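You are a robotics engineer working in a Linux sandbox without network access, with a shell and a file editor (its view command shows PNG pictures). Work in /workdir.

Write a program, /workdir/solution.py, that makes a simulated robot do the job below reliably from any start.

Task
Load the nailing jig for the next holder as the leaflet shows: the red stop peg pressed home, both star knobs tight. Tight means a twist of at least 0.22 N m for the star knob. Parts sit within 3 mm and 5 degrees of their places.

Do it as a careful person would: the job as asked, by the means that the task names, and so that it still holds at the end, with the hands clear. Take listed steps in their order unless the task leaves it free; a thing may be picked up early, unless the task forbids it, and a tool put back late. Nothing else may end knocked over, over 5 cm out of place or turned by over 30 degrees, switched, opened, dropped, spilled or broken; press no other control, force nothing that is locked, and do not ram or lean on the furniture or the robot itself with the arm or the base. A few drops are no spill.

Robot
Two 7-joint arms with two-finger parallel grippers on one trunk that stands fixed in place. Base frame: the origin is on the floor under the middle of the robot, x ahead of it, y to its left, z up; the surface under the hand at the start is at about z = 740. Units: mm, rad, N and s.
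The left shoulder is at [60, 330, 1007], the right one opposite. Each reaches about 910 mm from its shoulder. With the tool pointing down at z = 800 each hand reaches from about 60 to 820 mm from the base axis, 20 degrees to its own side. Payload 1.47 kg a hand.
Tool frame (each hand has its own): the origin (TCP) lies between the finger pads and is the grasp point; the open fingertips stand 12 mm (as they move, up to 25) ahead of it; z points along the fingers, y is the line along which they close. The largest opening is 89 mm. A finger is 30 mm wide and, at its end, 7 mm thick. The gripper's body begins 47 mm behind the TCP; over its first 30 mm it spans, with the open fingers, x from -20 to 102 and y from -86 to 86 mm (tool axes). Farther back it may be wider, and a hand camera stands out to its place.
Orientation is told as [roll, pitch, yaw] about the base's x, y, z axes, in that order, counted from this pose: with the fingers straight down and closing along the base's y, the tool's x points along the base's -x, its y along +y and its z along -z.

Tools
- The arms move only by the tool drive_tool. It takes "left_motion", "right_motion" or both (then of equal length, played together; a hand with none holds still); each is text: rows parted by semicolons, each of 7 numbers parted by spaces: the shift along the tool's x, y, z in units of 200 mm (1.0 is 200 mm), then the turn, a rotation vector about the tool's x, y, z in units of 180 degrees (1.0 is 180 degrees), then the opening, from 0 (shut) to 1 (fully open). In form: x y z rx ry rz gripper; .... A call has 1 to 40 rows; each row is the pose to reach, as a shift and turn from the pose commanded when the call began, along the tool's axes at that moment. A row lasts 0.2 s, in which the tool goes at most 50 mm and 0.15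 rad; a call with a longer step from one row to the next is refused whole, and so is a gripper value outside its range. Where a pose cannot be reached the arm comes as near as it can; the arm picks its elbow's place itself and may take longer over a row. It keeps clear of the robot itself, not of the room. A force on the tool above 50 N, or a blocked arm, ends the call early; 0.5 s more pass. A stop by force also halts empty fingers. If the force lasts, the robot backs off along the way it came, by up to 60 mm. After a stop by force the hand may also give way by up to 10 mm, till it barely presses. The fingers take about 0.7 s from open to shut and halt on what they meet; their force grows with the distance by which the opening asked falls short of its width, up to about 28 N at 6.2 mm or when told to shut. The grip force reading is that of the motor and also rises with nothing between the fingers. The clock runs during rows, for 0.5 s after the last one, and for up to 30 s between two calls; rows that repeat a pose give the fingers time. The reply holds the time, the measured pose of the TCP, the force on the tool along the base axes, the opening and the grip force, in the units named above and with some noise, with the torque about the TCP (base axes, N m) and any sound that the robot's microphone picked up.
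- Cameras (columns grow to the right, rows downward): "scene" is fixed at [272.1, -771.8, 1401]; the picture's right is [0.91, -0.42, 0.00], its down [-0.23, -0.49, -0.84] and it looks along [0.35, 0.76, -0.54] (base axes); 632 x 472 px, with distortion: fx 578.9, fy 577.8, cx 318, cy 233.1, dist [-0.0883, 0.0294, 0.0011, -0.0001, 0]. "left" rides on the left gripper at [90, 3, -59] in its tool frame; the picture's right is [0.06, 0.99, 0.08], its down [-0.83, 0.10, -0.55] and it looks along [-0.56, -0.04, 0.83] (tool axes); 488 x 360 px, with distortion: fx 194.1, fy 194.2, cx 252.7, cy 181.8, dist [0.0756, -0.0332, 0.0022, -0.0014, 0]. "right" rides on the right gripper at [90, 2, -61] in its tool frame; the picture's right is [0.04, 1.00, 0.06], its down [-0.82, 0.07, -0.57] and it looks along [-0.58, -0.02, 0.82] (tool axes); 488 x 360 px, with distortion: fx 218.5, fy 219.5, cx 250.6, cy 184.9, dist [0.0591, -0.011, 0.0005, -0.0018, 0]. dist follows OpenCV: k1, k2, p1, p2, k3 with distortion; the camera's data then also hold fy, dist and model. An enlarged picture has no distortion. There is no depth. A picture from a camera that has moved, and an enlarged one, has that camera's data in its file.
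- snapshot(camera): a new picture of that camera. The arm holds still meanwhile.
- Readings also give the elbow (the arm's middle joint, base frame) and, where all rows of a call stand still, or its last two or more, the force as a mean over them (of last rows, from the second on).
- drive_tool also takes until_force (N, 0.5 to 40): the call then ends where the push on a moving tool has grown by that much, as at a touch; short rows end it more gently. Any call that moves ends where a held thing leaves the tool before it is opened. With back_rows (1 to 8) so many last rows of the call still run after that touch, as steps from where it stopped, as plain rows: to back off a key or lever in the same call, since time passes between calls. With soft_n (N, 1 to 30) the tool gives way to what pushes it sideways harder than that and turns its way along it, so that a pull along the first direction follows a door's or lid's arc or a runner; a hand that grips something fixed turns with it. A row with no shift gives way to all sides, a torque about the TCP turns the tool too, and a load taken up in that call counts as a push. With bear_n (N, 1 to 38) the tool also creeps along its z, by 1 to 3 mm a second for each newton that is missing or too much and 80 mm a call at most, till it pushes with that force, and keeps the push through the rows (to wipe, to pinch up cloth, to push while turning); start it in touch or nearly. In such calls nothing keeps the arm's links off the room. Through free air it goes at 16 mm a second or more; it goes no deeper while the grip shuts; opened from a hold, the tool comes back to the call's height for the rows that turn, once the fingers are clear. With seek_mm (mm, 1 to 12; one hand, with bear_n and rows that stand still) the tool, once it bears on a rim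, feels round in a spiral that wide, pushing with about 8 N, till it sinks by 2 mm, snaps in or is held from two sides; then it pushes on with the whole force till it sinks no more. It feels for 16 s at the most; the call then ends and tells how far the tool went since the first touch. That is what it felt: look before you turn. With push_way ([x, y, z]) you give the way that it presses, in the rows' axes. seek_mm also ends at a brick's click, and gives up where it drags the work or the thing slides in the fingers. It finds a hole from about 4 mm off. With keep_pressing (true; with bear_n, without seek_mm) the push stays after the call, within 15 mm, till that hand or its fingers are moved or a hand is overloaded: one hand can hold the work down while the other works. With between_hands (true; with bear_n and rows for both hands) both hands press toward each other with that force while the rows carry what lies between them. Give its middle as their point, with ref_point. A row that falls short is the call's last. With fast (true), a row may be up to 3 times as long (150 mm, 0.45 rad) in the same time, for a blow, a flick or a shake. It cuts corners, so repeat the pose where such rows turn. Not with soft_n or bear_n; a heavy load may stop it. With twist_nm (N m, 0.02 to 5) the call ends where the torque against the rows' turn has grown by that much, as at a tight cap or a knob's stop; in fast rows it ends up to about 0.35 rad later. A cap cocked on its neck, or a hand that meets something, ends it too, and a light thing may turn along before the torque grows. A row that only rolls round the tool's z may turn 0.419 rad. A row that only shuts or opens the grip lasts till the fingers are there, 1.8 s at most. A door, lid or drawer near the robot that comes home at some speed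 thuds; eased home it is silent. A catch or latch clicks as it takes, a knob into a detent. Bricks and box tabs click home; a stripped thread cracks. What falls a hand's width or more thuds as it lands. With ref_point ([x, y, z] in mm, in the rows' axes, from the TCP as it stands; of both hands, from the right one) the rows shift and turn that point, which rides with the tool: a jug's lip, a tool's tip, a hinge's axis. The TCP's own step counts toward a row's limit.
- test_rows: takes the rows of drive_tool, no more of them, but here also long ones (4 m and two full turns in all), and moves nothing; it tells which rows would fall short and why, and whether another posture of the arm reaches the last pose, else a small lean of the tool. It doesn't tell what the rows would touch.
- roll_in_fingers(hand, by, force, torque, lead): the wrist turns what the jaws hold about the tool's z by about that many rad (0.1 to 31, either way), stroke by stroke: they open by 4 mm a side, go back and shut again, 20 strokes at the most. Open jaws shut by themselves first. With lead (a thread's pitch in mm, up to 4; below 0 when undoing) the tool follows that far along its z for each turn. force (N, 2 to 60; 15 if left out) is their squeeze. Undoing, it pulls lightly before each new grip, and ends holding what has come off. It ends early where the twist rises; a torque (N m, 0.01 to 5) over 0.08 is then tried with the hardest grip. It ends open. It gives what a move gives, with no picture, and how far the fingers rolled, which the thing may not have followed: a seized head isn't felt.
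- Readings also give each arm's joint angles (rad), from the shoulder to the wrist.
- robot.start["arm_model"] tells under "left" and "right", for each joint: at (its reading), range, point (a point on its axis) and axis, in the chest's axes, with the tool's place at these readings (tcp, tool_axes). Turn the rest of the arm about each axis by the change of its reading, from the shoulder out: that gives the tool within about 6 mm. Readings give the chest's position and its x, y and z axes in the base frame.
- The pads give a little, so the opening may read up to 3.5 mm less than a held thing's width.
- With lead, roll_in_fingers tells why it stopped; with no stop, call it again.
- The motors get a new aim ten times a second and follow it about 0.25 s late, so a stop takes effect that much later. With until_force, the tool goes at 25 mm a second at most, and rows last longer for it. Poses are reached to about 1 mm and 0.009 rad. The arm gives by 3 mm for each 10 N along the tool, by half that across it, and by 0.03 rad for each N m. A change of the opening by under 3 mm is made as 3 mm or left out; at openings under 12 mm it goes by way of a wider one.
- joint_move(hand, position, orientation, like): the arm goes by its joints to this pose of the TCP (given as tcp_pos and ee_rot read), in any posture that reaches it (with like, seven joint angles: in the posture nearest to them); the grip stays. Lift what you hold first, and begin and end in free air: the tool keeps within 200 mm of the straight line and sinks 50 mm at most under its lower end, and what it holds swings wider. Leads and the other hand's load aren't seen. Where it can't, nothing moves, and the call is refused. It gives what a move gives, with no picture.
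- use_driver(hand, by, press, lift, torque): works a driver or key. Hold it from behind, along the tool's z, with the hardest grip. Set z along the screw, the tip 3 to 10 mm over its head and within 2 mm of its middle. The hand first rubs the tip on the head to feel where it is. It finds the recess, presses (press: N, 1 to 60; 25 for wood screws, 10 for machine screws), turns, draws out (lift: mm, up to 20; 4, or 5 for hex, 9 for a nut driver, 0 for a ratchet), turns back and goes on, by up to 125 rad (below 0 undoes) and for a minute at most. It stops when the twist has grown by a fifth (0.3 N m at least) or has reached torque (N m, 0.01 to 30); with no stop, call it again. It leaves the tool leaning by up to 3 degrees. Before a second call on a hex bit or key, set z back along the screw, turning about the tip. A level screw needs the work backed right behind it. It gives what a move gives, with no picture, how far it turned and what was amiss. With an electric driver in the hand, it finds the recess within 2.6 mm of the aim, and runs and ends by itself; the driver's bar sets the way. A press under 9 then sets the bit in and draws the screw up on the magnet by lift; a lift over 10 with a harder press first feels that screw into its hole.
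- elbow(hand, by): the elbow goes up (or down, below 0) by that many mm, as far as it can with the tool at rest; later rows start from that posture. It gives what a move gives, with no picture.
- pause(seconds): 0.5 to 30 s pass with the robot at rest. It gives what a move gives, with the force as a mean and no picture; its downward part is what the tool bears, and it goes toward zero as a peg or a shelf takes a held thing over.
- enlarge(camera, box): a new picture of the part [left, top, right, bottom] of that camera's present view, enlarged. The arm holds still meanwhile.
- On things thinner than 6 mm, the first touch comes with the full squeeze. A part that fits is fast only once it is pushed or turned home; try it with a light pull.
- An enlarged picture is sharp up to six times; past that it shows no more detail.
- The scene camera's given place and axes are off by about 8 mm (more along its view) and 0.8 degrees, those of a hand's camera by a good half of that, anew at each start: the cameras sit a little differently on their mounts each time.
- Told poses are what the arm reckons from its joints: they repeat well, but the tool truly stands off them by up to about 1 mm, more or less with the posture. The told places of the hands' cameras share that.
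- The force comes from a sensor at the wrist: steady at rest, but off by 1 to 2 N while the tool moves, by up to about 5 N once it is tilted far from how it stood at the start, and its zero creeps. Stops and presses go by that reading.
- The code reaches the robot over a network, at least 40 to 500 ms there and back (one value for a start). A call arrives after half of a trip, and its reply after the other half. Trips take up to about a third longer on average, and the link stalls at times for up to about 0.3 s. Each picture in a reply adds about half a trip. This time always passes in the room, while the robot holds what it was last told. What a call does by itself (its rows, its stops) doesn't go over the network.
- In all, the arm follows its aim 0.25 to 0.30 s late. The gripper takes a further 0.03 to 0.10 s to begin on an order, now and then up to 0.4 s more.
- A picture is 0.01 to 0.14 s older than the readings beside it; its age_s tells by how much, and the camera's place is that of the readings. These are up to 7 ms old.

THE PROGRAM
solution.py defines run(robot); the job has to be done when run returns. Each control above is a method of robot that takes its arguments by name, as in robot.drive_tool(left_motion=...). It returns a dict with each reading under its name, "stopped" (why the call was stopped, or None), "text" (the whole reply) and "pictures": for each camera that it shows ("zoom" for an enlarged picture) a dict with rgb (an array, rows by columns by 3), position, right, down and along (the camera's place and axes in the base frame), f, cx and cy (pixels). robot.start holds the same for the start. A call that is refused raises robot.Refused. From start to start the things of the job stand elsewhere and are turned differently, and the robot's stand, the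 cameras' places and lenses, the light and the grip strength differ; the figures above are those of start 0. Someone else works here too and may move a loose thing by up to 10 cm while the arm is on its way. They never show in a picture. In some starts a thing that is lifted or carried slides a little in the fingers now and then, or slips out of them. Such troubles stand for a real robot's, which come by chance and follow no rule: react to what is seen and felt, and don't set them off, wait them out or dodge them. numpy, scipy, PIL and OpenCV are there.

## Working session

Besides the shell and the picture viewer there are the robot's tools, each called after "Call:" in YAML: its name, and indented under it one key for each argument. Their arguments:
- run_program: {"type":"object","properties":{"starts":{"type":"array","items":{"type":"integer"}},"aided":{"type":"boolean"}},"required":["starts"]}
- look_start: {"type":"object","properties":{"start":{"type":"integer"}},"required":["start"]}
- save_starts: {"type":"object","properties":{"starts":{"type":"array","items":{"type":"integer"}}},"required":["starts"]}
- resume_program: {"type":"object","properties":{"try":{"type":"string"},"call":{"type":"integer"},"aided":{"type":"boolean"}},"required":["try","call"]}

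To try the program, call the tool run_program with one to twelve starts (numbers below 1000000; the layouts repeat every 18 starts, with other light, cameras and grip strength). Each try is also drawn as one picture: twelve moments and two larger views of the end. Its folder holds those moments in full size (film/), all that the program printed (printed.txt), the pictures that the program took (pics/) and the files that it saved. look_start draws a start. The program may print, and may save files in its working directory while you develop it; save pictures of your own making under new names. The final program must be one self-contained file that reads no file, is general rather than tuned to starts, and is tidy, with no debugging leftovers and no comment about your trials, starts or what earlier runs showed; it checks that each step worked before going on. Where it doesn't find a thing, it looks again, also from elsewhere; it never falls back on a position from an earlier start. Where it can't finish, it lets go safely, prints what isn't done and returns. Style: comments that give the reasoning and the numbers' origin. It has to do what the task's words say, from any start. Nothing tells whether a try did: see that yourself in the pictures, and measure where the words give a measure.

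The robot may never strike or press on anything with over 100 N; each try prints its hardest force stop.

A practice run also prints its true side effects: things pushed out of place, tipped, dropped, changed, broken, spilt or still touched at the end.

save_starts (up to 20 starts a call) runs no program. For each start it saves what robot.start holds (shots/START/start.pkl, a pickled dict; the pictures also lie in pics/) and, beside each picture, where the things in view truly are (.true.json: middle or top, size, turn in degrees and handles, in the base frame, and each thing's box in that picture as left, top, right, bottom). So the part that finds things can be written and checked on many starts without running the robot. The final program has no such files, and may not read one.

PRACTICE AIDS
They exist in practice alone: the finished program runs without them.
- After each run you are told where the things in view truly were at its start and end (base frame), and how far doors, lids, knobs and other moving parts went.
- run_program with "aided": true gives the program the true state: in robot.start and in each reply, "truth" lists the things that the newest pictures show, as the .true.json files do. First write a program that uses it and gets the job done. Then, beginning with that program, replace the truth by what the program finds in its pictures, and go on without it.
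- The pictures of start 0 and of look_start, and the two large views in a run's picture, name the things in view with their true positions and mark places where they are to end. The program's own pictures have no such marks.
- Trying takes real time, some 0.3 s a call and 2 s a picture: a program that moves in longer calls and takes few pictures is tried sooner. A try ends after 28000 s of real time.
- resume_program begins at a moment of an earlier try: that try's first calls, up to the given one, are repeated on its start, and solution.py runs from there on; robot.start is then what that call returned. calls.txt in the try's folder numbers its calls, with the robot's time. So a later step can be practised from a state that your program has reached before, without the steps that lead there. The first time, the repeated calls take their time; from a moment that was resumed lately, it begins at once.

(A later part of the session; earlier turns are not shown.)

```bash
cd /workdir/dev; ls; wc -l src/*; cat mk.sh; cat dbg.py; cat ed.py st.py rp.py
```

```text
a.png
b.png
calib.py
dbg.py
e1.py
e2.py
e3.py
e4.py
e5.py
ed.py
geo.py
ident.py
idfing.py
idfing2.py
idjig.py
idjig2.py
idparts.py
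idslat.py
jig0.pkl
jig1.pkl
jig2.pkl
kin.py
lib0.py
mk.sh
mont.py
off.py
rp.py
sheet.py
sheet0.png
sheet1.png
sheet2.png
src
st.py
t.py
util.py
  160 src/p1_geo.py
  150 src/p2_shapes.py
  320 src/p3_vision.py
  174 src/p4_arm.py
  375 src/p5_job.py
 1179 total
#!/bin/bash
# mk.sh [python dict for the dev wrapper | final]
cd /workdir/dev
if [ "$1" = final ]; then cat src/p*.py > ../solution.py
else (cat src/p*.py; echo; echo "CFG = dict($1)"; cat dbg.py) > ../solution.py; fi
python -m py_compile ../solution.py && wc -l ../solution.py


# ================= development only =================
import pickle, time, os, sys, traceback, json
from PIL import Image
np.set_printoptions(precision=2, suppress=True, linewidth=200)
DBG = dict(n=0, k=0, rgbs=[], truth=None, last=None)
_call = Arm.call
def _dcall(self, name, **kw):
    DBG['n'] += 1
    try: r = _call(self, name, **kw)
    except Exception as e:
        print('   #%d REFUSED' % DBG['n'], name, kw.get('position'), e); raise
    if r.get('truth'): DBG['truth'] = r['truth']
    if name not in ('enlarge', 'snapshot'):
        ex = [l for l in r['text'].split('\n') if not l.startswith(('left_', 'right_', 'chest', 'time', 'left joints', 'right joints', 'truth'))]
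        f = sys._getframe(1); who = []
        while f and len(who) < 4:
            who.append(f.f_code.co_name); f = f.f_back
        T = self.tool
        print('   #%d t%.0f %s %s' % (DBG['n'], r['time'], self.side[0], '<'.join(who)), T[:3, 3].round(1), 'yaw %.1f' % yaw_of(T @ DOWN), 'F', self.read('ft_force'), 'M', self.read('moment'), 'op', self.opening, 'gf', float(self.read('gripper_force')),
              {k: v for k, v in kw.items() if not k.endswith('motion') and k not in ('hand', 'position', 'orientation', 'like')} or '', ' | '.join(ex).replace('the force on the tool changed by as much as was asked; the commanded pose now lies on the row\'s line, as far along as the tool got', 'TOUCH'))
    return r
Arm.call = _dcall
def _kind(b):
    return next((k for k, s in SHAPES.items() if s is b.shape), 'fingers')
def _draw(views, bodies, others, tag):
    ims = []
    for v in views[:4]:
        im = np.ascontiguousarray((255 * (v.rgb / 255) ** .8).astype(np.uint8))
        for b in bodies:
            for p in v.visible(b, [*bodies, *others], 2.5)[2]:
                cv2.circle(im, (int(p[0] * 16), int(p[1] * 16)), 7, (0, 255, 255), -1, cv2.LINE_AA, 4)
        ims.append(im[::-1, ::-1])
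    DBG['k'] += 1
    os.makedirs('ov', exist_ok=True)
    name = 'ov/%03d_%s.jpg' % (DBG['n'], tag)
    Image.fromarray(np.concatenate(ims, 1)).save(name, quality=88)
    return name
def _world(b):
    return (b.arm.tool @ b.pose) if b.arm else b.pose
_choose = choose
def choose(views, body, poses, uncertain, others=(), *a, **k):
    p0 = body.pose
    who = sys._getframe(1).f_code.co_name
    if who not in ('find', 'find_slats', 'calibrate') and CFG.get('dump', 1):
        os.makedirs('dump', exist_ok=True); DBG['rgbs'] = [id(v.rgb) for v in views]
        _P(open('dump/%03d_%s_%s.pkl' % (DBG['n'], who, _kind(body)), 'wb')).dump(dict(views=views, body=body, poses=poses, uncertain=uncertain, others=list(others), a=a, k=k))
    s = _choose(views, body, poses, uncertain, others, *a, **k)
    who = sys._getframe(1).f_code.co_name
    if who not in ('find', '<listcomp>') and not (who == 'find_slats' and s < .3):
        d = six_of(inv(p0) @ body.pose); W = _world(body)
        print('  see #%d %s %s %.2f' % (DBG['n'], who, _kind(body), s), 'at', W[:3, 3].round(1), 'yaw %.1f' % yaw_of(W), 'moved', d[:3], np.degrees(d[3:]), _draw(views, [body], others, '%s_%s_%d' % (who, _kind(body), DBG['k'])))
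        DBG.setdefault('log', []).append((DBG['n'], who, _kind(body), s))
    return s
_fit = fit
def fit(views, free, others=(), *a, **k):
    p0 = {b: b.pose for b in free}
    r = _fit(views, free, others, *a, **k)
    who = sys._getframe(1).f_code.co_name
    if who != 'choose':
        for b in free:
            d = six_of(inv(p0[b]) @ b.pose); W = _world(b)
            print('  fit #%d %s %s %.2f' % (DBG['n'], who, _kind(b), support(views[:3], b, [*free, *others])), 'at', W[:3, 3].round(1), 'yaw %.2f s %.4f' % (yaw_of(W), b.scale), 'moved', d[:3], np.degrees(d[3:]))
        _draw(views, list(free), others, '%s_fit' % who)
    return r

class _P(pickle.Pickler):
    def persistent_id(self, o):
        if isinstance(o, Shape):
            for k, s in SHAPES.items():
                if s is o: return 'S:' + k
        if o is DBG['robot']: return 'robot'
        if isinstance(o, type) and o.__name__ in ('Job', 'Arm', 'Body', 'Shape', 'Part', 'View'): return 'C:' + o.__name__
        if isinstance(o, np.ndarray) and o.ndim == 3 and o.shape[0] >= 360 and o.shape[2] == 3:
            if o.dtype != np.uint8: return 'none'
            return ('png', cv2.imencode('.jpg', o, [cv2.IMWRITE_JPEG_QUALITY, 99, cv2.IMWRITE_JPEG_SAMPLING_FACTOR, cv2.IMWRITE_JPEG_SAMPLING_FACTOR_444])[1].tobytes()) if id(o) in DBG['rgbs'] else ('zeros', o.shape)
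class _U(pickle.Unpickler):
    def persistent_load(self, p):
        if p == 'none': return None
        if isinstance(p, tuple): return np.zeros(p[1], np.uint8) if p[0] == 'zeros' else cv2.imdecode(np.frombuffer(p[1], np.uint8), 1)
        return DBG['robot'] if p == 'robot' else SHAPES[p[2:]] if p[0] == 'S' else globals()[p[2:]]
def _state(o):
    return o
def run(robot):
    DBG['robot'] = robot
    cfg = CFG
    first = 0
    if cfg.get('resume'):
        first, DBG['n'], job = _U(open(cfg['resume'], 'rb')).load()
        job.left.readings.update(robot.start)
    else:
        job = Job(robot)
    for k, step in list(enumerate(job.steps()))[first:cfg.get('until', 99)]:
        print('== step', k, 'call', DBG['n'], 'cpu %.0f' % time.process_time())
        try: _P(open('ck%d_%d.pkl' % (k, DBG['n']), 'wb')).dump((k, DBG['n'], job))
        except Exception as e: print('no checkpoint', e)
        ok = False
        for _ in range(3):
            try: step(); ok = True; break
            except Trouble as e:
                print('TROUBLE in step', k, e)
                if any(a.load for a in job.arms): break
            except Exception:
                traceback.print_exc(file=sys.stdout); break
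        if not ok: break
    pass
    print('== end step', k, ok, 'call', DBG['n'], 'cpu %.0f' % time.process_time())
    try: _P(open('ck%d_%d.pkl' % (k + 1, DBG['n']), 'wb')).dump((k + 1, DBG['n'], job))
    except Exception as e: print('no checkpoint', e)
def sub(f,a,b,n=1):
    f='/workdir/dev/'+({'1':'src/p1_geo.py','2':'src/p2_shapes.py','3':'src/p3_vision.py','4':'src/p4_arm.py','5':'src/p5_job.py'}.get(str(f),f))
    s=open(f).read(); assert s.count(a)>=1,(f,a); assert n==0 or s.count(a)==1,('many',f,a); open(f,'w').write(s.replace(a,b))
# st.py run pattern... : stack overlays into a.png
import sys,glob,numpy as np
from PIL import Image
run=glob.glob('/workdir/runs/'+sys.argv[1]+'*')[0]
fs=[f for p in sys.argv[2:] for f in sorted(glob.glob(run+'/ov/'+p+'*'))]
ims=[Image.open(f) for f in fs]; W=1464; x=y=0; pos=[]
for i in ims:
    if x+i.width>W and x: x=0;y+=360
    pos.append((x,y)); x+=i.width
o=Image.new('RGB',(max(p[0]+i.width for p,i in zip(pos,ims)),y+360))
from PIL import ImageDraw
for p,i,f in zip(pos,ims,fs): o.paste(i,p); ImageDraw.Draw(o).text((p[0]+3,p[1]+3),f.split('/')[-1],fill=(255,255,0))
o.save('/workdir/dev/a.png'); print([f.split('/')[-1] for f in fs])
# replay helpers
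import sys,glob,pickle,time
exec(''.join(open(f).read() for f in sorted(glob.glob('/workdir/dev/src/p*.py'))))
from util import mont
np.set_printoptions(precision=2,suppress=True,linewidth=170)
class U(pickle.Unpickler):
    def persistent_load(s,p):
        if p in('none','robot'): return None
        if isinstance(p,tuple): return np.zeros(p[1],np.uint8) if p[0]=='zeros' else cv2.imdecode(np.frombuffer(p[1],np.uint8),1)
        return SHAPES[p[2:]] if p[0]=='S' else globals()[p[2:]]
def files(run,pat): return sorted(glob.glob(f'/workdir/runs/{run}*/dump/{pat}*'))
def load(f):
    d=U(open(f,'rb')).load()
    for v in d.get('views',[]): v.image=cv2.GaussianBlur(np.sqrt(255.0*(v.rgb.astype(np.float32)+4)),(0,0),0.8)
    return d
def draw(v,bodies,others=(),sc=1):
    im=cv2.resize((255*(v.rgb/255)**.8).astype(np.uint8),None,fx=sc,fy=sc,interpolation=cv2.INTER_CUBIC)
    for b in bodies:
        for p in (v.visible(b,[*bodies,*others],2.)[2]+.5)*sc-.5: cv2.circle(im,(int(p[0]*16),int(p[1]*16)),8,(0,255,255),-1,cv2.LINE_AA,4)
    return im
```

```bash
cd /workdir/dev; cat src/p1_geo.py src/p2_shapes.py
```

```text
import numpy as np
import cv2
from scipy.spatial.transform import Rotation

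# --------------------------------------------------------------------------
# Poses: 4 x 4 matrices, mm and degrees
# --------------------------------------------------------------------------
EX, EY, EZ = np.eye(3)


def shift(x=0.0, y=0.0, z=0.0):
    T = np.eye(4)
    T[:3, 3] = x, y, z
    return T


def turn(axis, degrees):
    T = np.eye(4)
    T[:3, :3] = Rotation.from_rotvec(np.radians(degrees) * np.asarray(axis, float)).as_matrix()
    return T


def frame(x, y, z, origin):
    T = np.eye(4)
    T[:3] = np.c_[x, y, z, origin]
    return T


def inv(T):
    return frame(*T[:3, :3], -T[:3, :3].T @ T[:3, 3])


def apply(T, points):
    return np.asarray(points, float) @ T[:3, :3].T + T[:3, 3]


def unit(v):
    return v / np.maximum(np.linalg.norm(v, axis=-1, keepdims=True), 1e-12)


def step_of(six):
    """The pose of a shift (mm) and a rotation vector (rad)."""
    return frame(*Rotation.from_rotvec(six[3:6]).as_matrix().T, six[:3])


def six_of(T):
    return np.r_[T[:3, 3], Rotation.from_matrix(T[:3, :3]).as_rotvec()]


def yaw_of(T):
    return np.degrees(np.arctan2(T[1, 0], T[0, 0]))


def wrap(degrees):
    return (degrees + 180.0) % 360.0 - 180.0


def angle(a, b):
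    return np.degrees(np.arccos(np.clip(unit(a) @ unit(b), -1.0, 1.0)))


# --------------------------------------------------------------------------
# Shapes: the edges that a camera may see, and the faces that may hide them
# --------------------------------------------------------------------------
class Shape:
    def __init__(self):
        self.edges = []       # start, end and the normals of the two faces that meet there
        self.smooth = []      # the edges of a rounded surface show only as its outline
        self.faces = []       # triangles
        self.cache = {}

    def loft(self, rings, place=np.eye(4), smooth=(), round_rings=(), caps=True):
        """A solid through rings of equally many points, each anticlockwise seen from the next.

        smooth is True or lists the corners that are rounded off; round_rings does so for rings.
        """
        rings = apply(place, rings)
        count = rings.shape[1]
        after = np.roll(rings, -1, axis=1)
        sides = unit(np.cross(after[1:] - rings[:-1], rings[1:] - after[:-1]))
        ends = unit(np.cross(rings, after).sum(1))
        normals = np.concatenate([[np.tile(-ends[0], (count, 1))], sides,
                                  [np.tile(ends[-1], (count, 1))]])
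        for k in range(len(rings)):
            self.edges += list(np.stack([rings[k], after[k], normals[k], normals[k + 1]], 1))
            self.smooth += [k in round_rings] * count
        for k in range(len(rings) - 1):
            self.edges += list(np.stack([rings[k], rings[k + 1], sides[k],
                                         np.roll(sides[k], 1, axis=0)], 1))
            self.smooth += [smooth is True or i in smooth for i in range(count)]
        # A third of a round thing's facets is enough to tell what it hides.
        rings = rings[:, ::3] if smooth is True else rings
        after = np.roll(rings, -1, axis=1)
        for k in range(len(rings) - 1):
            self.faces += list(np.stack([rings[k], after[k], after[k + 1]], 1))
            self.faces += list(np.stack([rings[k], after[k + 1], rings[k + 1]], 1))
        if caps:
            for a, b in ((after[0], rings[0]), (rings[-1], after[-1])):
                self.faces += list(np.stack([np.tile(a.mean(0), (len(a), 1)), a, b], 1))
        return self

    def prism(self, outline, low, high, place=np.eye(4), **style):
        return self.loft([level(outline, low), level(outline, high)], place, **style)

    def lathe(self, profile, place=np.eye(4), **style):
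        """A turned solid from (radius, height) pairs."""
        return self.loft([level(circle(r), z) for r, z in profile], place, smooth=True, **style)

    def mark(self, outline, place):
        """An outline on a flat face: the mouth of a hole, the head of a screw."""
        ring = apply(place, level(outline, 0.0))
        normal = np.tile(place[:3, 2], (len(ring), 1))
        self.edges += list(np.stack([ring, np.roll(ring, -1, axis=0), normal, normal], 1))
        self.smooth += [False] * len(ring)
        return self

    def samples(self, spacing):
        """Points along the edges, evenly spaced: (edge, point, direction)."""
        if spacing not in self.cache:
            edges = np.array(self.edges)
            span = edges[:, 1] - edges[:, 0]
            length = np.linalg.norm(span, axis=1)
            ends = np.cumsum(length)
            at = np.arange(spacing / 2, ends[-1], spacing)
            index = np.searchsorted(ends, at)
            share = 1 - (ends[index] - at) / length[index]
            self.cache[spacing] = dict(
                index=index, share=share, point=edges[index, 0] + share[:, None] * span[index],
                along=unit(span[index]), normals=edges[index, 2:],
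                smooth=np.array(self.smooth)[index])
        return self.cache[spacing]

    def corners(self):
        """Those of the box around the shape."""
        ends = np.array(self.edges)[:, 0]
        return np.stack(np.meshgrid(*np.c_[ends.min(0), ends.max(0)]), -1).reshape(-1, 3)

    def triangles(self):
        if "faces" not in self.cache:
            self.cache["faces"] = np.array(self.faces)
        return self.cache["faces"]


def level(outline, z):
    return np.c_[np.asarray(outline, float), np.full(len(outline), z)]


def circle(radius, count=36):
    a = np.arange(count) * 2 * np.pi / count
    return radius * np.c_[np.cos(a), np.sin(a)]


def oblong(x, y):
    return np.array([(-x, -y), (x, -y), (x, y), (-x, y)], float)


def mirrored(half):
    """The outline whose half at y < 0 is given, in the order of rising x."""
    half = np.asarray(half, float)
    return np.r_[half, half[::-1] * (1, -1)]


# --------------------------------------------------------------------------
# The things. Sizes are measured from enlarged pictures; all things share one scale, which is
# found anew on the jig. Tapered parts have x toward the narrow end, and z up.
# --------------------------------------------------------------------------
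UPRIGHT = frame(EX, EZ, -EY, [0, 0, 0])    # stands an outline up in the x-z plane
ACROSS = frame(EY, EZ, EX, [0, 0, 0])      # stands it up in the y-z plane
TAPER = 4.72                               # of the jig, core, face slat and guide, each side
PLATE_THICK = 18.3
STUD_X, STUD_TOP = 72.6, 96.2
PEG_HOLE = (0.0, -62.8)
SLAT_THICK = 7.55
SIDE_TOP = 73.35                           # the side slats' level edge, over the plate
SIDE_TAPER, SIDE_HALF, FACE_HALF = 3.6, 27.99, 41.89
CORE_BODY, CORE_TOP, CORE_HANDLE = 40.3, 59.0, 21.6
GUIDE_THICK, GUIDE_TOP, GUIDE_HANDLE = 6.0, 28.0, 18.0
KNOB_TOP = 17.1
PEG_TOP, PEG_HEAD, PEG_TIP = 84.1, 39.4, 13.0     # from its shoulder, which rests on the hole's rim
BLOCK_TOP = 21.8
SLOT_PITCH, SLOT_FLOOR = 45.47, 8.0


def side_frame(side):
    """Along the core's flank, on the far (+1) or the near (-1) side of the jig."""
    return shift(0, side * 33.75, 0) @ turn(EZ, -side * TAPER)


def jig_shape():
    """Origin: the middle of the plate's top; y runs toward the two pins."""
    shape = Shape().prism(oblong(125.87, 85.81), -PLATE_THICK, 0)
    for x, y in oblong(111.05, 70.71):
        shape.mark(circle(3.09), shift(x, y, 0.3))
    shape.mark(circle(6.09), shift(*PEG_HOLE, 0))
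    ramp = [(-75.73, 0), (78.23, 0), (78.23, 27.21), (-75.73, 7.82)]
    stop = [(-89.15, 0), (-75.67, 0), (-75.67, 17.94), (-78.02, 23.15), (-89.15, 23.15)]
    fence = np.array([(8.62, 0), (18.56, 0), (18.56, 38.34), (10.82, 38.34), (8.62, 34.2)])
    core_stop = np.array([(61.14, 0), (66.72, 0), (66.72, 9.07), (63.0, 9.07), (61.14, 5.87)])
    for s in (-1, 1):
        shape.prism(ramp, *sorted([0, -s * 8.75]), side_frame(s) @ UPRIGHT)
        shape.prism(stop, *sorted([s * 0.77, -s * 9.41]), side_frame(s) @ UPRIGHT)
        shape.prism((fence * (s, 1))[::s], -62.9, 62.16, side_frame(s) @ ACROSS)
        shape.prism((core_stop * (s, 1))[::s], -14.17, 14.17, UPRIGHT)
        shape.lathe([(3.85, 0), (3.85, STUD_TOP - 1.9), (3.02, STUD_TOP)], shift(s * STUD_X))
    for along in (-46.58, 44.5):
        shape.lathe([(3.98, 35.3), (3.98, 83.7), (1.5, 89.0)],
                    side_frame(1) @ shift(along, 12.94), round_rings=(0, 1))
    return shape


def tapered(length, width, degrees=TAPER):
    rise = np.tan(np.radians(degrees)) * length
    return mirrored([(-length, -width - rise), (length, -width + rise)])


def add_handle(shape, length, width, low, high, radius):
    """A bar with rounded corners and top edges."""
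    def ring(inset, z):
        arc = np.radians([0, 30, 60, 90])
        return level(np.concatenate([
            corner + (radius - inset) * np.c_[np.cos(arc + a), np.sin(arc + a)]
            for corner, a in zip(oblong(length - radius, width - radius),
                                 np.radians([180, 270, 0, 90]))]), z)
    rings = [ring(0, low)] + [ring(radius * i, high - radius * d) for i, d in
                              ((0, 1), (0.134, 0.5), (0.5, 0.134), (0.95, 0))]
    return shape.loft(rings, smooth=range(16), round_rings=(1, 2, 4))


def core_shape():
    rings = [level(tapered(60.52 - inset, 33.43 - inset), z)
             for inset, z in ((1.9, 0), (0, 3.5), (0, CORE_BODY - 4.1), (2.0, CORE_BODY))]
    return add_handle(Shape().loft(rings), 40.42, CORE_HANDLE / 2, CORE_BODY, CORE_TOP, 2.4)


def guide_shape():
    shape = Shape().prism(tapered(86.75, 41.5), 0, GUIDE_THICK)
    for s in (-1, 1):
        shape.mark(circle(4.62), shift(s * STUD_X, 0, GUIDE_THICK))
        for t in (-1, 1):
            shape.mark(circle(2.93), shift(s * 50.43, t * (37.59 - s * 4.15), GUIDE_THICK + 0.2))
    return add_handle(shape, 24.0, GUIDE_HANDLE / 2, GUIDE_THICK, GUIDE_TOP, 3.0)


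def slat_shape(length, width, degrees, ears, notch_x, notch_y):
    """A tapered board with a notch in each end; origin in its middle, z through its thickness."""
    (_, wide), (_, narrow) = tapered(length, width, degrees)[:2]
    outline = mirrored([(notch_x[0], -notch_y[0]), (-length, wide + ears[0]), (-length, wide),
                        (length, narrow), (length, narrow + ears[1]), (notch_x[1], -notch_y[1])])
    return Shape().prism(outline, -SLAT_THICK / 2, SLAT_THICK / 2)


def knob_shape():
    """Six lobes, one of them along x."""
    def star(inset, z):
        radius = 17.2 + 1.83 * np.cos(np.arange(72) * np.pi / 6) - inset
        return level(radius[:, None] * circle(1.0, 72), z)
    shape = Shape().loft([star(0, 5.6), star(0, KNOB_TOP - 1.2), star(0.8, KNOB_TOP)], smooth=True)
    return shape.mark(circle(4.36), shift(0, 0, KNOB_TOP)).lathe([(9.0, 0), (9.0, 5.6)])


def peg_shape():
    profile = [(9.06, 0), (9.06, 42.7), (PEG_HEAD / 2, 58.75), (PEG_HEAD / 2, 80.9), (17.3, PEG_TOP)]
    return Shape().lathe(profile, round_rings=(2,)).lathe([(6.0, -PEG_TIP), (6.0, 0)])


def rack_shape():
    shape = Shape().prism(oblong(93.1, 65.69), 0, 23.6)
    for slot in (-1, 0, 1):
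        shape.mark(oblong(83.04, 4.73), shift(0, slot * SLOT_PITCH, 23.6))
    return shape


def tip_ahead(opening):
    """How far the fingertips stand ahead of the TCP: each swings on a 55 mm link."""
    return 12.0 + np.sqrt(55.0 ** 2 - (opening / 2 - 8.935) ** 2) - 42.04


def finger_shape(opening):
    """Pad, plate and rib of both fingers, in the tool frame."""
    def blade(width, end, radius):
        arc = np.radians([0, 30, 60, 90])
        corner = np.c_[width - radius * (1 - np.cos(arc)), end - radius * (1 - np.sin(arc))]
        return np.r_[[(-width, -44), (width, -44)], corner, corner[::-1] * (-1, 1)]
    shape = Shape()
    for half_turn in (0, 180):
        place = turn(EZ, half_turn) @ shift(0, -opening / 2, tip_ahead(opening)) @ UPRIGHT
        for outline, inner, outer in ((blade(14.57, -1.09, 2.7), 0, 1.97),
                                      (blade(15.89, 0, 3.6), 1.97, 6.88),
                                      (blade(7.93, -8.4, 4.75), 6.88, 10.76)):
            shape.prism(outline, inner, outer, place, smooth=range(2, 10))
    return shape


def hand_shape(opening):
    """Roughly all that lies behind the fingers; it only serves to hide things."""
    root, half = tip_ahead(opening) - 38.0, opening / 2
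    shape = Shape()
    for half_turn in (0, 180):
        knuckle = [(half, root), (half + 16, root), (half + 38, root - 24), (60, -80), (0, -80)]
        shape.prism(knuckle[::-1], -18, 18, turn(EZ, half_turn) @ ACROSS)
    return shape.prism(oblong(40, 56), -250, -76)


SHAPES = {
    "jig": jig_shape(), "core": core_shape(), "guide": guide_shape(), "knob": knob_shape(),
    "peg": peg_shape(), "rack": rack_shape(),
    "block": Shape().prism(oblong(26.25, 26.25), 0, BLOCK_TOP),
    "side": slat_shape(76.69, SIDE_HALF, SIDE_TAPER, (3.5, 3.3), (-65.8, 65.8), (17.59, 10.29)),
    "face": slat_shape(79.65, FACE_HALF, TAPER, (5.5, 5.2), (-66.56, 65.91), (27.0, 16.2)),
}
```

```bash
cd /workdir/dev; cat src/p3_vision.py
```

```text
# --------------------------------------------------------------------------
# Seeing. Colours change from start to start, so things are known by their edges alone.
# --------------------------------------------------------------------------
class Body:
    """A shape at a pose: in the base frame, or in the tool frame of the arm that carries it."""

    def __init__(self, shape, pose, scale=1.0, arm=None):
        self.shape, self.pose, self.scale, self.arm = shape, pose, scale, arm

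    def matrix(self, view):
        """From the shape's own coordinates to those of the view's camera."""
        if self.arm is view.arm:
            T = inv(view.arm.mount @ view.arm.fix) @ self.pose
        else:
            T = inv(view.camera) @ (view.tools[self.arm] @ self.pose if self.arm else self.pose)
        return T @ np.diag([self.scale] * 3 + [1.0])


class Outlook:
    """What a hand's camera has before it, with the hands as they stand now."""

    def __init__(self, arm, arms):
        self.arm, self.told = arm, arm.tool @ arm.mount
        self.tools = {other: other.tool for other in arms}
        self.slack = np.eye(4)             # how far the arm truly stood off its told pose
        self.f, self.centre = arm.lens["f"], np.array([arm.lens["cx"], arm.lens["cy"]])
        self.size = np.array(arm.lens["rgb"].shape[1::-1])
        self.fingers = Body(finger_shape(arm.opening), np.eye(4), arm=arm)
        self.screens = [Body(hand_shape(other.opening), np.eye(4), arm=other) for other in arms]
        self.screens += [Body(finger_shape(other.opening), np.eye(4), arm=other)
                         for other in arms if other is not arm]

    @property
    def camera(self):
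        return self.told @ self.slack @ self.arm.fix

    def project(self, q):
        return self.centre + self.f * q[..., :2] / np.maximum(q[..., 2:], 1.0)

    def visible(self, body, others, spacing):
        """The body's edge points that show: in its own frame, the camera's, and the picture's."""
        samples, T = body.shape.samples(spacing), body.matrix(self)
        q = apply(T, samples["point"])
        at = self.project(q)
        along = samples["along"] @ T[:3, :3].T
        along = along[:, :2] - q[:, :2] / np.maximum(q[:, 2:], 1.0) * along[:, 2:]
        shown = np.flatnonzero(
            faces_us(samples, q @ T[:3, :3]) & (q[:, 2] > 20) & (np.linalg.norm(along, axis=1) > 0.25)
            & np.all((at > 4) & (at < self.size - 5), axis=1))
        cover = dict.fromkeys([body, self.fingers, *others, *self.screens])
        faces = np.concatenate([apply(b.matrix(self), b.shape.triangles()) for b in cover])
        shown = shown[~hidden(q[shown], faces)]
        return samples["point"][shown], q[shown], at[shown], unit(along[shown])


class View(Outlook):
    """An enlarged picture; those have no distortion."""

    def __init__(self, arm, arms, picture):
        super().__init__(arm, arms)
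        self.told = camera_pose(picture)
        self.f, self.centre = picture["f"], np.array([picture["cx"], picture["cy"]])
        self.rgb = np.asarray(picture["rgb"])
        self.size = np.array(self.rgb.shape[1::-1])
        # The square root evens out contrast and grain between bright and dark parts.
        self.image = cv2.GaussianBlur(np.sqrt(255.0 * (self.rgb.astype(np.float32) + 4)), (0, 0), 0.8)
        self.grain = float(np.median(np.linalg.norm(self.image[2:] - self.image[:-2], axis=2))) / 2

    def without(self, bodies):
        """The image with these bodies and the hands blanked out."""
        mask = np.zeros(self.image.shape[:2], np.uint8)
        for body in (*bodies, self.fingers, *self.screens):
            faces = apply(body.matrix(self), body.shape.triangles())
            for face in self.project(faces[faces[..., 2].min(1) > 10]):
                cv2.fillConvexPoly(mask, np.round(face).astype(np.int32), 1)
        return np.where(mask[..., None], np.float32(np.nan), self.image)

    def edges_near(self, at, along, reach):
        """Colour steps across each edge point, within reach px: their offsets and strengths 0..1."""
        normal = np.c_[-along[:, 1], along[:, 0]]
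        offsets = np.arange(-reach - 2.0, reach + 2.5)
        profile = 0.0
        for aside in (-2, 0, 2):
            grid = ((at + aside * along)[:, None] + offsets[:, None] * normal[:, None]).astype(np.float32)
            profile += cv2.remap(self.image, grid, None, cv2.INTER_CUBIC, borderMode=cv2.BORDER_REPLICATE)
        slope = np.linalg.norm(profile[:, 2:] - profile[:, :-2], axis=2) / 6
        before, peak, after = slope[:, :-2], slope[:, 1:-1], slope[:, 2:]
        strength = np.clip((peak - 1.2 * self.grain) / (4 * self.grain + 4), 0, 1)
        strength *= (peak > before) & (peak >= after)
        place = offsets[2:-2] + 0.5 * (before - after) / np.minimum(before - 2 * peak + after, -1e-6)
        return normal, place, strength


def faces_us(samples, rays):
    """An edge shows if one of its faces does; on a rounded surface, if just one does."""
    front = np.einsum("nkj,nj->nk", samples["normals"], rays) < 0
    return np.where(samples["smooth"], front[:, 0] != front[:, 1], front.any(1))


def hidden(points, faces):
    """Which points (camera frame) lie more than 0.8 mm behind one of the triangles."""
    normal = np.cross(faces[:, 1] - faces[:, 0], faces[:, 2] - faces[:, 0])
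    faces = faces[(normal * faces[:, 0]).sum(1) < -1e-3]
    if not len(faces) or not len(points):
        return np.zeros(len(points), bool)
    solve = np.linalg.inv(faces.transpose(0, 2, 1)).astype(np.float32)
    a, b, c = (points.astype(np.float32) @ solve[:, i].T for i in range(3))
    behind = a + b + c > 1 + 0.8 / np.linalg.norm(points, axis=1, keepdims=True)
    return ((a >= 0) & (b >= 0) & (c >= 0) & behind).any(1)


def spread(mm, degrees):
    """How uncertain a pose is, along and about its own axes."""
    return np.r_[np.ones(3) * mm, np.radians(np.ones(3) * degrees)]


def gliding(body, normal, mm, degrees):
    """The spread of a body that may slide on a plane and turn on it: on the table, between pads."""
    across = np.abs(normal @ body.pose[:3, :3]) > 0.7
    return spread(np.where(across, 0.7, mm), np.where(across, degrees, 0.6))


def fit(views, free, others=(), reaches=(3, 2, 1.2, 0.8), calibrate=False, spacing=1.5):
    """Move the free bodies {body: spread} until their edges lie on those of the pictures.

    Others only hide them. Reaches tell, round by round, how many mm away an edge is looked for.
    The first view's told pose counts as true. With calibrate, the first body's scale and the
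    cameras' places on the hands are fitted too, helped by the fingers, whose place is known.
    """
    bodies, arms = list(free), list(dict.fromkeys(view.arm for view in views))
    stands = {}
    for view in views:
        stands.setdefault((view.arm, *np.round(view.told[:3, 3] / 8)), []).append(view)
    stands = list(stands.values())
    # Told poses are good to about 0.5 mm; the camera's mount to 5 mm (more along its view)
    # and 0.5 degrees.
    prior = np.concatenate([free[body] for body in bodies]
                           + [spread(0.5, 0.08) if k else spread(1e-4, 1e-5) for k in range(len(stands))]
                           + [part * (1.0 if calibrate else 1e-5)
                              for part in [spread([5, 5, 10], 0.5)] * len(arms) + [np.array([0.05])]])
    mounts = 6 * (len(bodies) + len(stands))
    total = np.zeros(len(prior))
    for reach in reaches:
        rows, places, strengths = [], [], []
        for k, stand in enumerate(stands):
            for view in stand:
                for i, body in enumerate(bodies + [view.fingers] * calibrate):
                    own, q, at, along = view.visible(body, [*bodies, *others], spacing)
                    if len(q) < 4:
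                        continue
                    mm = np.median(q[:, 2]) / view.f
                    normal, place, strength = view.edges_near(at, along, int(max(3, reach / mm + 1)))
                    # How far an edge moves across itself, in mm, when its point moves.
                    pull = np.c_[normal, -(normal * q[:, :2]).sum(1) / q[:, 2]] * view.f * mm / q[:, 2:]
                    by_camera = -np.c_[pull, np.cross(q, pull)]
                    J = np.zeros((len(q), len(prior)))
                    J[:, mounts + 6 * arms.index(view.arm):][:, :6] = by_camera
                    if body.arm is not view.arm:
                        J[:, 6 * (len(bodies) + k):][:, :6] = by_camera
                    if i < len(bodies):
                        pull = pull @ body.matrix(view)[:3, :3]
                        J[:, 6 * i:][:, :6] = np.c_[pull / body.scale, np.cross(own, pull)]
                        J[:, -1] = (pull * own).sum(1) * (i == 0)
                    best = np.argsort(-strength * np.exp(-0.5 * (place * mm / reach) ** 2), axis=1)[:, :3]
                    rows.append(J)
                    places.append(np.take_along_axis(place, best, 1) * mm)
                    strengths.append(np.take_along_axis(strength, best, 1))
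        if not rows:
            return
        J, places, strengths = (np.concatenate(v) for v in (rows, places, strengths))
        step, every = np.zeros(len(prior)), np.arange(len(J))
        for width in np.geomspace(reach / 2, reach / 5, 6):
            # Each point takes its likeliest edge; far ones count less as the width shrinks.
            misses = places - (J @ step)[:, None]
            weights = strengths / (1 + (misses / width) ** 2) ** 2
            pick = weights.argmax(1)
            weight = weights[every, pick] * spacing / (15 * width ** 2)   # 15 mm of edge err alike
            step += np.linalg.solve((J.T * weight) @ J + np.diag(prior ** -2.0),
                                    J.T @ (weight * misses[every, pick]) - (total + step) / prior ** 2)
        total += step
        for i, body in enumerate(bodies):
            body.pose = body.pose @ step_of(step[6 * i:])
        for k, stand in enumerate(stands):
            for view in stand:
                view.slack = view.slack @ step_of(step[6 * (len(bodies) + k):])
        if calibrate:
            bodies[0].scale *= 1 + step[-1]
            for k, arm in enumerate(arms):
                arm.fix = arm.fix @ step_of(step[mounts + 6 * k:])


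def support(views, body, others=(), spacing=1.5):
    """How well the pictures bear a body out, 0..1: the edge strength found on its edges, less
    what is found beside them, as on any grained surface."""
    found, count = 0.0, 0
    for view in views:
        _, q, at, along = view.visible(body, others, spacing)
        if len(q):
            near = np.maximum(0.35 * view.f / q[:, 2:], 0.8)
            _, place, strength = view.edges_near(at, along, int(4 * near.max() + 1))
            on = (strength * (np.abs(place) < near)).max(1)
            beside = (strength * (np.abs(np.abs(place) - 3.5 * near) < near / 2)).max(1)
            found, count = found + np.sum(on - 0.5 * beside), count + len(q)
    return found / (count + 20.0 / spacing)      # a mere 20 mm of edge prove little


def edge_field(image):
    """Per pixel a complex number: twice the direction of the colour step, its strength 0..1."""
    gx, gy = (np.nan_to_num(cv2.Sobel(image, -1, *d) / 8) for d in ((1, 0), (0, 1)))
    double = ((gx * gx - gy * gy).sum(2) + 2j * (gx * gy).sum(2)).astype(np.complex64)
    size = np.sqrt(np.abs(double))
    return double / (size * (size + 3.0) + 1e-6)


def agreement(field, heading):
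    """Strength times cos^8 of the angle to an edge of this heading (rad), less its mean."""
    size = np.abs(field) + 1e-6
    cosine = (field * np.exp(-2j * np.asarray(heading)).astype(np.complex64)).real / size
    return size * ((0.5 - 0.5 * cosine) ** 4 - 0.27)


def grid(ranges, cell):
    """All shifts along x, y, z within +- ranges, about cell mm apart."""
    axes = [np.linspace(-r, r, 2 * int(round(r / c)) + 1) for r, c in zip(ranges, np.ones(3) * cell)]
    poses = np.tile(np.eye(4), (np.prod([len(a) for a in axes]), 1, 1))
    poses[:, :3, 3] = np.stack(np.meshgrid(*axes), -1).reshape(-1, 3)
    return poses


def scan(views, body, moves, others=(), cell=1.5, count=4):
    """The best few of many poses body.pose @ move, by the edges that they meet."""
    scores = np.zeros(len(moves))
    for view in views:
        own, q, _, along = view.visible(body, others, 2.0)
        if len(q) < 4:
            continue
        thin = slice(None, None, len(q) // 150 + 1)
        shrink = min(1.0, np.median(q[:, 2]) / view.f / (0.7 * cell))
        field = edge_field(cv2.resize(view.image, None, fx=shrink, fy=shrink, interpolation=cv2.INTER_AREA))
        T = body.matrix(view) @ np.diag([1 / body.scale] * 3 + [1.0]) @ moves
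        q = (own[thin] * body.scale) @ T[:, :3, :3].transpose(0, 2, 1) + T[:, None, :3, 3]
        at = np.floor((view.project(q) + 0.5) * shrink).astype(int)
        inside = np.all((at >= 0) & (at < field.shape[::-1]), axis=2)
        met = field[at[..., 1] * inside, at[..., 0] * inside] * inside
        scores += agreement(met, np.arctan2(along[thin, 1], along[thin, 0])).sum(1) * thin.step
    corners = body.shape.corners() @ moves[:, :3, :3].transpose(0, 2, 1) + moves[:, None, :3, 3]
    found = []
    for _ in range(count):
        best = scores.argmax()
        found.append(body.pose @ moves[best])
        scores[np.abs(corners - corners[best]).max((1, 2)) < 1.7 * cell] = -np.inf
    return found


def choose(views, body, poses, uncertain, others=(), reaches=(2.5, 1.5, 1.0, 0.7)):
    """Fit the body from each of these poses and keep the one borne out best; gives its support."""
    results = []
    for pose in poses:
        body.pose = pose
        for view in views:
            view.slack = np.eye(4)
        fit(views, {body: uncertain}, others, reaches)
        results.append((support(views, body, others), body.pose, [view.slack for view in views]))
    best, body.pose, slacks = max(results, key=lambda result: result[0])
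    for view, slack in zip(views, slacks):
        view.slack = slack
    return best


def search(view, body, yaws, low, high, count, known=()):
    """The best count places for a body that lies as it does, anywhere between two corners (x, y).

    The edges that it shows from above are slid over top views of the picture, one top view for
    each height, and score where they meet edges of the same direction.
    """
    cell, bins = 2.0, 12
    rest = body.pose @ np.diag([body.scale] * 3 + [1.0])
    rest[:2, 3] = 0.0
    samples = body.shape.samples(2.0)
    points, along = apply(rest, samples["point"]), unit(samples["along"] @ rest[:3, :3].T)
    eye = np.array([0.0, 0.0, rest[2, 3] + 400.0])
    shown = np.flatnonzero(faces_us(samples, (points - eye) @ rest[:3, :3]) & (np.abs(along[:, 2]) < 0.3))
    shown = shown[~hidden(points[shown] - eye, apply(rest, body.shape.triangles()) - eye)]
    shown = shown[::len(shown) // 200 + 1]
    points, along = points[shown], along[shown]
    rim = int(np.linalg.norm(points[:, :2], axis=1).max() / cell) + 2
    nx, ny = ((np.asarray(high) - low) / cell).astype(int) + 1
    spots = np.array([points[:, :2] @ turn(EZ, yaw)[:2, :2].T for yaw in yaws]) / cell
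    spots = np.round(spots).astype(int) + rim
    headings = np.degrees(np.arctan2(along[:, 1], along[:, 0])) + np.asarray(yaws)[:, None]
    headings = np.round(headings * bins / 180).astype(int) % bins
    heights = np.round(points[:, 2] / 3)
    lens = np.array([[view.f, 0, view.centre[0]], [0, view.f, view.centre[1]], [0, 0, 1]])
    image = view.without(known)
    # Short edges count as much as long ones, or any long straight line would score well.
    lengthwise = np.abs(along[:, 0]) > np.abs(along[:, 1])
    weights = np.where(lengthwise, 0.5 / max(lengthwise.sum(), 1), 0.5 / max((~lengthwise).sum(), 1))
    scores = np.zeros((len(yaws), ny, nx), np.float32)
    for height in np.unique(heights):
        layer = np.flatnonzero(heights == height)
        corner = np.r_[np.asarray(low) - rim * cell, points[layer, 2].mean(), 1.0]
        warp = lens @ (inv(view.camera) @ np.c_[[cell, 0, 0, 0], [0, cell, 0, 0], corner])[:3]
        top = cv2.warpPerspective(image, warp, (nx + 2 * rim, ny + 2 * rim), borderValue=[np.nan] * 3,
                                  flags=cv2.INTER_LINEAR | cv2.WARP_INVERSE_MAP)
        field = edge_field(top)
        answers = [agreement(field, np.pi * k / bins) for k in range(bins)]
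        for score, spot, heading in zip(scores, spots[:, layer], headings[:, layer]):
            for (x, y), k, weight in zip(spot, heading, weights[layer]):
                cv2.scaleAdd(answers[k][y:y + ny, x:x + nx], weight, score, score)
    found = []
    for _ in range(count):
        k, y, x = np.unravel_index(scores.argmax(), scores.shape)
        pose = turn(EZ, yaws[k]) @ body.pose
        pose[:2, 3] = np.asarray(low) + cell * np.array([x, y])
        found.append((scores[k, y, x], pose))
        alike = np.abs(wrap(np.asarray(yaws) - yaws[k])) < 40
        scores[alike, max(y - 5, 0):y + 6, max(x - 5, 0):x + 6] = -np.inf
    return found
```

```bash
cd /workdir/dev; cat src/p4_arm.py
```

```text
# --------------------------------------------------------------------------
# The arms
# --------------------------------------------------------------------------
DOWN = np.diag([-1.0, 1.0, -1.0, 1.0])     # the tool at roll = pitch = yaw = 0
WIDEST = 88.8                              # what the opening reads when fully open


class Trouble(Exception):
    """A step did not work out; the job then looks at how things are and tries again."""


def pointing_down(x, y, z, yaw):
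    return shift(x, y, z) @ turn(EZ, yaw) @ DOWN


def camera_pose(picture):
    axes = Rotation.from_matrix(np.c_[picture["right"], picture["down"], picture["along"]])
    return frame(*axes.as_matrix().T, picture["position"])


class Arm:
    """One arm, its gripper and its camera; readings is shared and always the newest."""

    def __init__(self, robot, readings, side):
        self.robot, self.readings, self.side = robot, readings, side
        self.sign = 1 if side == "left" else -1
        self.model = readings["arm_model"][side]
        self.chest = frame(*np.array(readings["chest axes"]), readings["chest position"])
        self.shoulder = apply(self.chest, self.model["point"][0])
        self.asked = WIDEST
        self.load = None                   # the body in the fingers
        self.fix = np.eye(4)               # the true camera in the frame of the told one
        self.lens = self.call("snapshot", camera=side)["pictures"][side]
        self.mount = inv(self.tool) @ camera_pose(self.lens)

    def call(self, name, **arguments):
        reply = getattr(self.robot, name)(**arguments)
        self.readings.update(reply)
        return reply

    def read(self, name):
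        return np.array(self.readings[self.side + "_" + name], float)

    @property
    def tool(self):
        rotation = Rotation.from_euler("xyz", self.read("ee_rot")).as_matrix()
        return frame(*rotation.T, self.read("tcp_pos")) @ DOWN

    @property
    def opening(self):
        return float(self.read("opening"))

    def chain(self, joints):
        """The tool's pose and a point and the direction of each joint's axis."""
        T, points, axes = self.chest, [], []
        for q, at, point, axis in zip(joints, *(self.model[k] for k in ("at", "point", "axis"))):
            point, axis = np.array(point), unit(np.array(axis))
            points.append(apply(T, point))
            axes.append(T[:3, :3] @ axis)
            T = T @ shift(*point) @ turn(axis, np.degrees(q - at)) @ shift(*-point)
        return T @ frame(*self.model["tool_axes"], self.model["tcp"]), np.array(points), np.array(axes)

    def posture(self, goal):
        """The plain posture at this pose, or None: joint 3 at zero, so that the elbow stays over
        the line from shoulder to wrist. Left to itself the elbow drifts out toward the wall."""
        hub = apply(goal, [0.0, 0.0, -250.0]) - self.shoulder
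        bearing = np.arctan2(hub[1], hub[0])
        # Start from the tool pointing down, and lean it over to the goal in a few steps.
        lean = np.cross(-EZ, goal[:3, 2])
        lean = unit(lean) * np.radians(angle(-EZ, goal[:3, 2]))
        upright = step_of(np.r_[0, 0, 0, -lean]) @ goal
        roll = wrap(self.sign * (yaw_of(upright @ DOWN) - np.degrees(bearing)) - 180.0)
        joints = np.array([-self.sign * bearing, 0.3, 0.0, 1.5, 0.0, 1.3, np.radians(roll)])
        for share in np.minimum(np.arange(40) / 12.0, 1.0):
            aim = step_of(np.r_[0, 0, 0, lean * share]) @ upright
            aim[:3, 3] = self.shoulder + hub + 250.0 * aim[:3, 2]
            tool, points, axes = self.chain(joints)
            error = np.r_[(aim - tool)[:3, 3] / 300.0, six_of(aim @ inv(tool))[3:]]
            if share == 1.0 and np.linalg.norm(error) < 1e-3:
                joints[6] = np.radians(wrap(np.degrees(joints[6])))
                low, high = np.array(self.model["range"]).T
                return joints if np.all((joints > low + 0.1) & (joints < high - 0.1)) else None
            J = np.r_[np.cross(axes, tool[:3, 3] - points).T / 300.0, axes.T]
            J[:, 2] = 0.0
            step = J.T @ np.linalg.solve(J @ J.T + 1e-4 * np.eye(6), error)
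            joints += step * min(1.0, 0.3 / np.abs(step).max())
        return None

    def drive(self, poses, **stops):
        """The rows count from the measured pose: the commanded one is not told, and changes unseen
        when a call stops. So each call also makes up for what the last one missed."""
        back, grip = inv(self.tool), np.clip(self.asked / WIDEST, 0.0, 1.0)
        steps = [six_of(back @ pose) / np.repeat([200.0, np.pi], 3) for pose in poses]
        rows = ";".join(" ".join("%.5f" % v for v in (*step, grip)) for step in steps)
        reply = self.call("drive_tool", **{self.side + "_motion": rows}, **stops)
        if self.load and self.asked == 0 and self.opening < 3:
            raise Trouble("the part has slipped out")
        return reply

    def go(self, goal, speed=30.0, **stops):
        """Go straight, at most speed mm a row, gently at both ends; False if the arm was stopped."""
        start = self.tool
        six = six_of(inv(start) @ goal)
        # The sine profile's longest step is pi / 2 of the mean; a row may turn by 0.15 rad.
        count = np.pi / 2 * max(np.linalg.norm(six[:3]) / speed, np.linalg.norm(six[3:]) / 0.12)
        count = int(np.clip(np.ceil(count), 1, 40))
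        shares = 0.5 - 0.5 * np.cos(np.arange(1, count + 1) * np.pi / count)
        return not self.drive([start @ step_of(six * share) for share in shares], **stops)["stopped"]

    def feel(self, goal, force, speed=1.5):
        """Creep straight on; True at a touch. The arm stops 0.25 s late, which at 1.5 mm a row
        is 2 mm or 6 N more."""
        start = self.tool
        six = six_of(inv(start) @ goal)
        count = int(np.clip(np.ceil(np.linalg.norm(six[:3]) / speed), 1, 40))
        path = [start @ step_of(six * k / count) for k in range(1, count + 1)]
        return bool(self.drive(path, until_force=force)["stopped"])

    def settle(self, goal):
        """Poses are reached to about 1 mm; a few more tries bring that down to a third."""
        for _ in range(4):
            error = six_of(inv(self.tool) @ goal)
            if np.linalg.norm(error[:2]) < 0.45 and abs(error[2]) < 1 and np.abs(error[3:]).max() < 0.006:
                return
            self.go(goal, 10.0)

    def swing(self, goal, splits=3):
        """Go by the joints, through free air, into the plain posture at the goal."""
        joints = self.posture(goal)
        if joints is None:
            raise Trouble("a pose is out of the %s arm's reach" % self.side)
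        angles = Rotation.from_matrix((goal @ DOWN)[:3, :3]).as_euler("xyz")
        try:
            reply = self.call("joint_move", hand=self.side, position=goal[:3, 3].tolist(),
                              orientation=angles.tolist(), like=joints.tolist())
        except self.robot.Refused as refusal:
            if not splits:
                raise Trouble("the %s arm was refused: %s" % (self.side, refusal))
            # A long way may be refused where its halves are not.
            self.swing(self.chain((self.read("joint angles") + joints) / 2)[0], splits - 1)
            return self.swing(goal, splits - 1)
        if reply["stopped"]:
            raise Trouble("the %s arm was stopped: %s" % (self.side, reply["stopped"]))

    def open_to(self, opening):
        self.asked = min(opening, WIDEST)
        self.drive([self.tool] * 2)

    def boxes(self, points, margin, count):
        """Up to count boxes of the picture that show these points and margin mm around them."""
        lens, size = self.lens, np.array(self.lens["rgb"].shape[1::-1])
        q = apply(inv(self.tool @ self.mount @ self.fix), points).reshape(-1, 3)
        depth = np.maximum(q[:, 2:], 20.0)
        at, rim = np.array([lens["cx"], lens["cy"]]) + lens["f"] * q[:, :2] / depth, lens["f"] * margin / depth
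        low, high = np.clip(at - rim, 0, size), np.clip(at + rim, 0, size)

        def share(group):
            return (high[group].max(0) - low[group].min(0)) / size
        groups = [np.arange(len(at))]
        # Halve the largest box again and again; a picture is sharp up to six times.
        while len(groups) < count and share(groups[-1]).max() > 0.2:
            group = groups.pop()
            along = at[group, share(group).argmax()]
            first = along <= (along.min() + along.max()) / 2
            groups = sorted(groups + [g for g in (group[first], group[~first]) if len(g)],
                            key=lambda g: share(g).max())
            if first.all():
                break
        for group in groups:
            half = size / 2 * np.clip(share(group).max(), 1 / 6, 1.0)
            middle = np.clip((low[group].min(0) + high[group].max(0)) / 2, half, size - half)
            yield [int(round(v)) for v in (*(middle - half), *(middle + half))]
```

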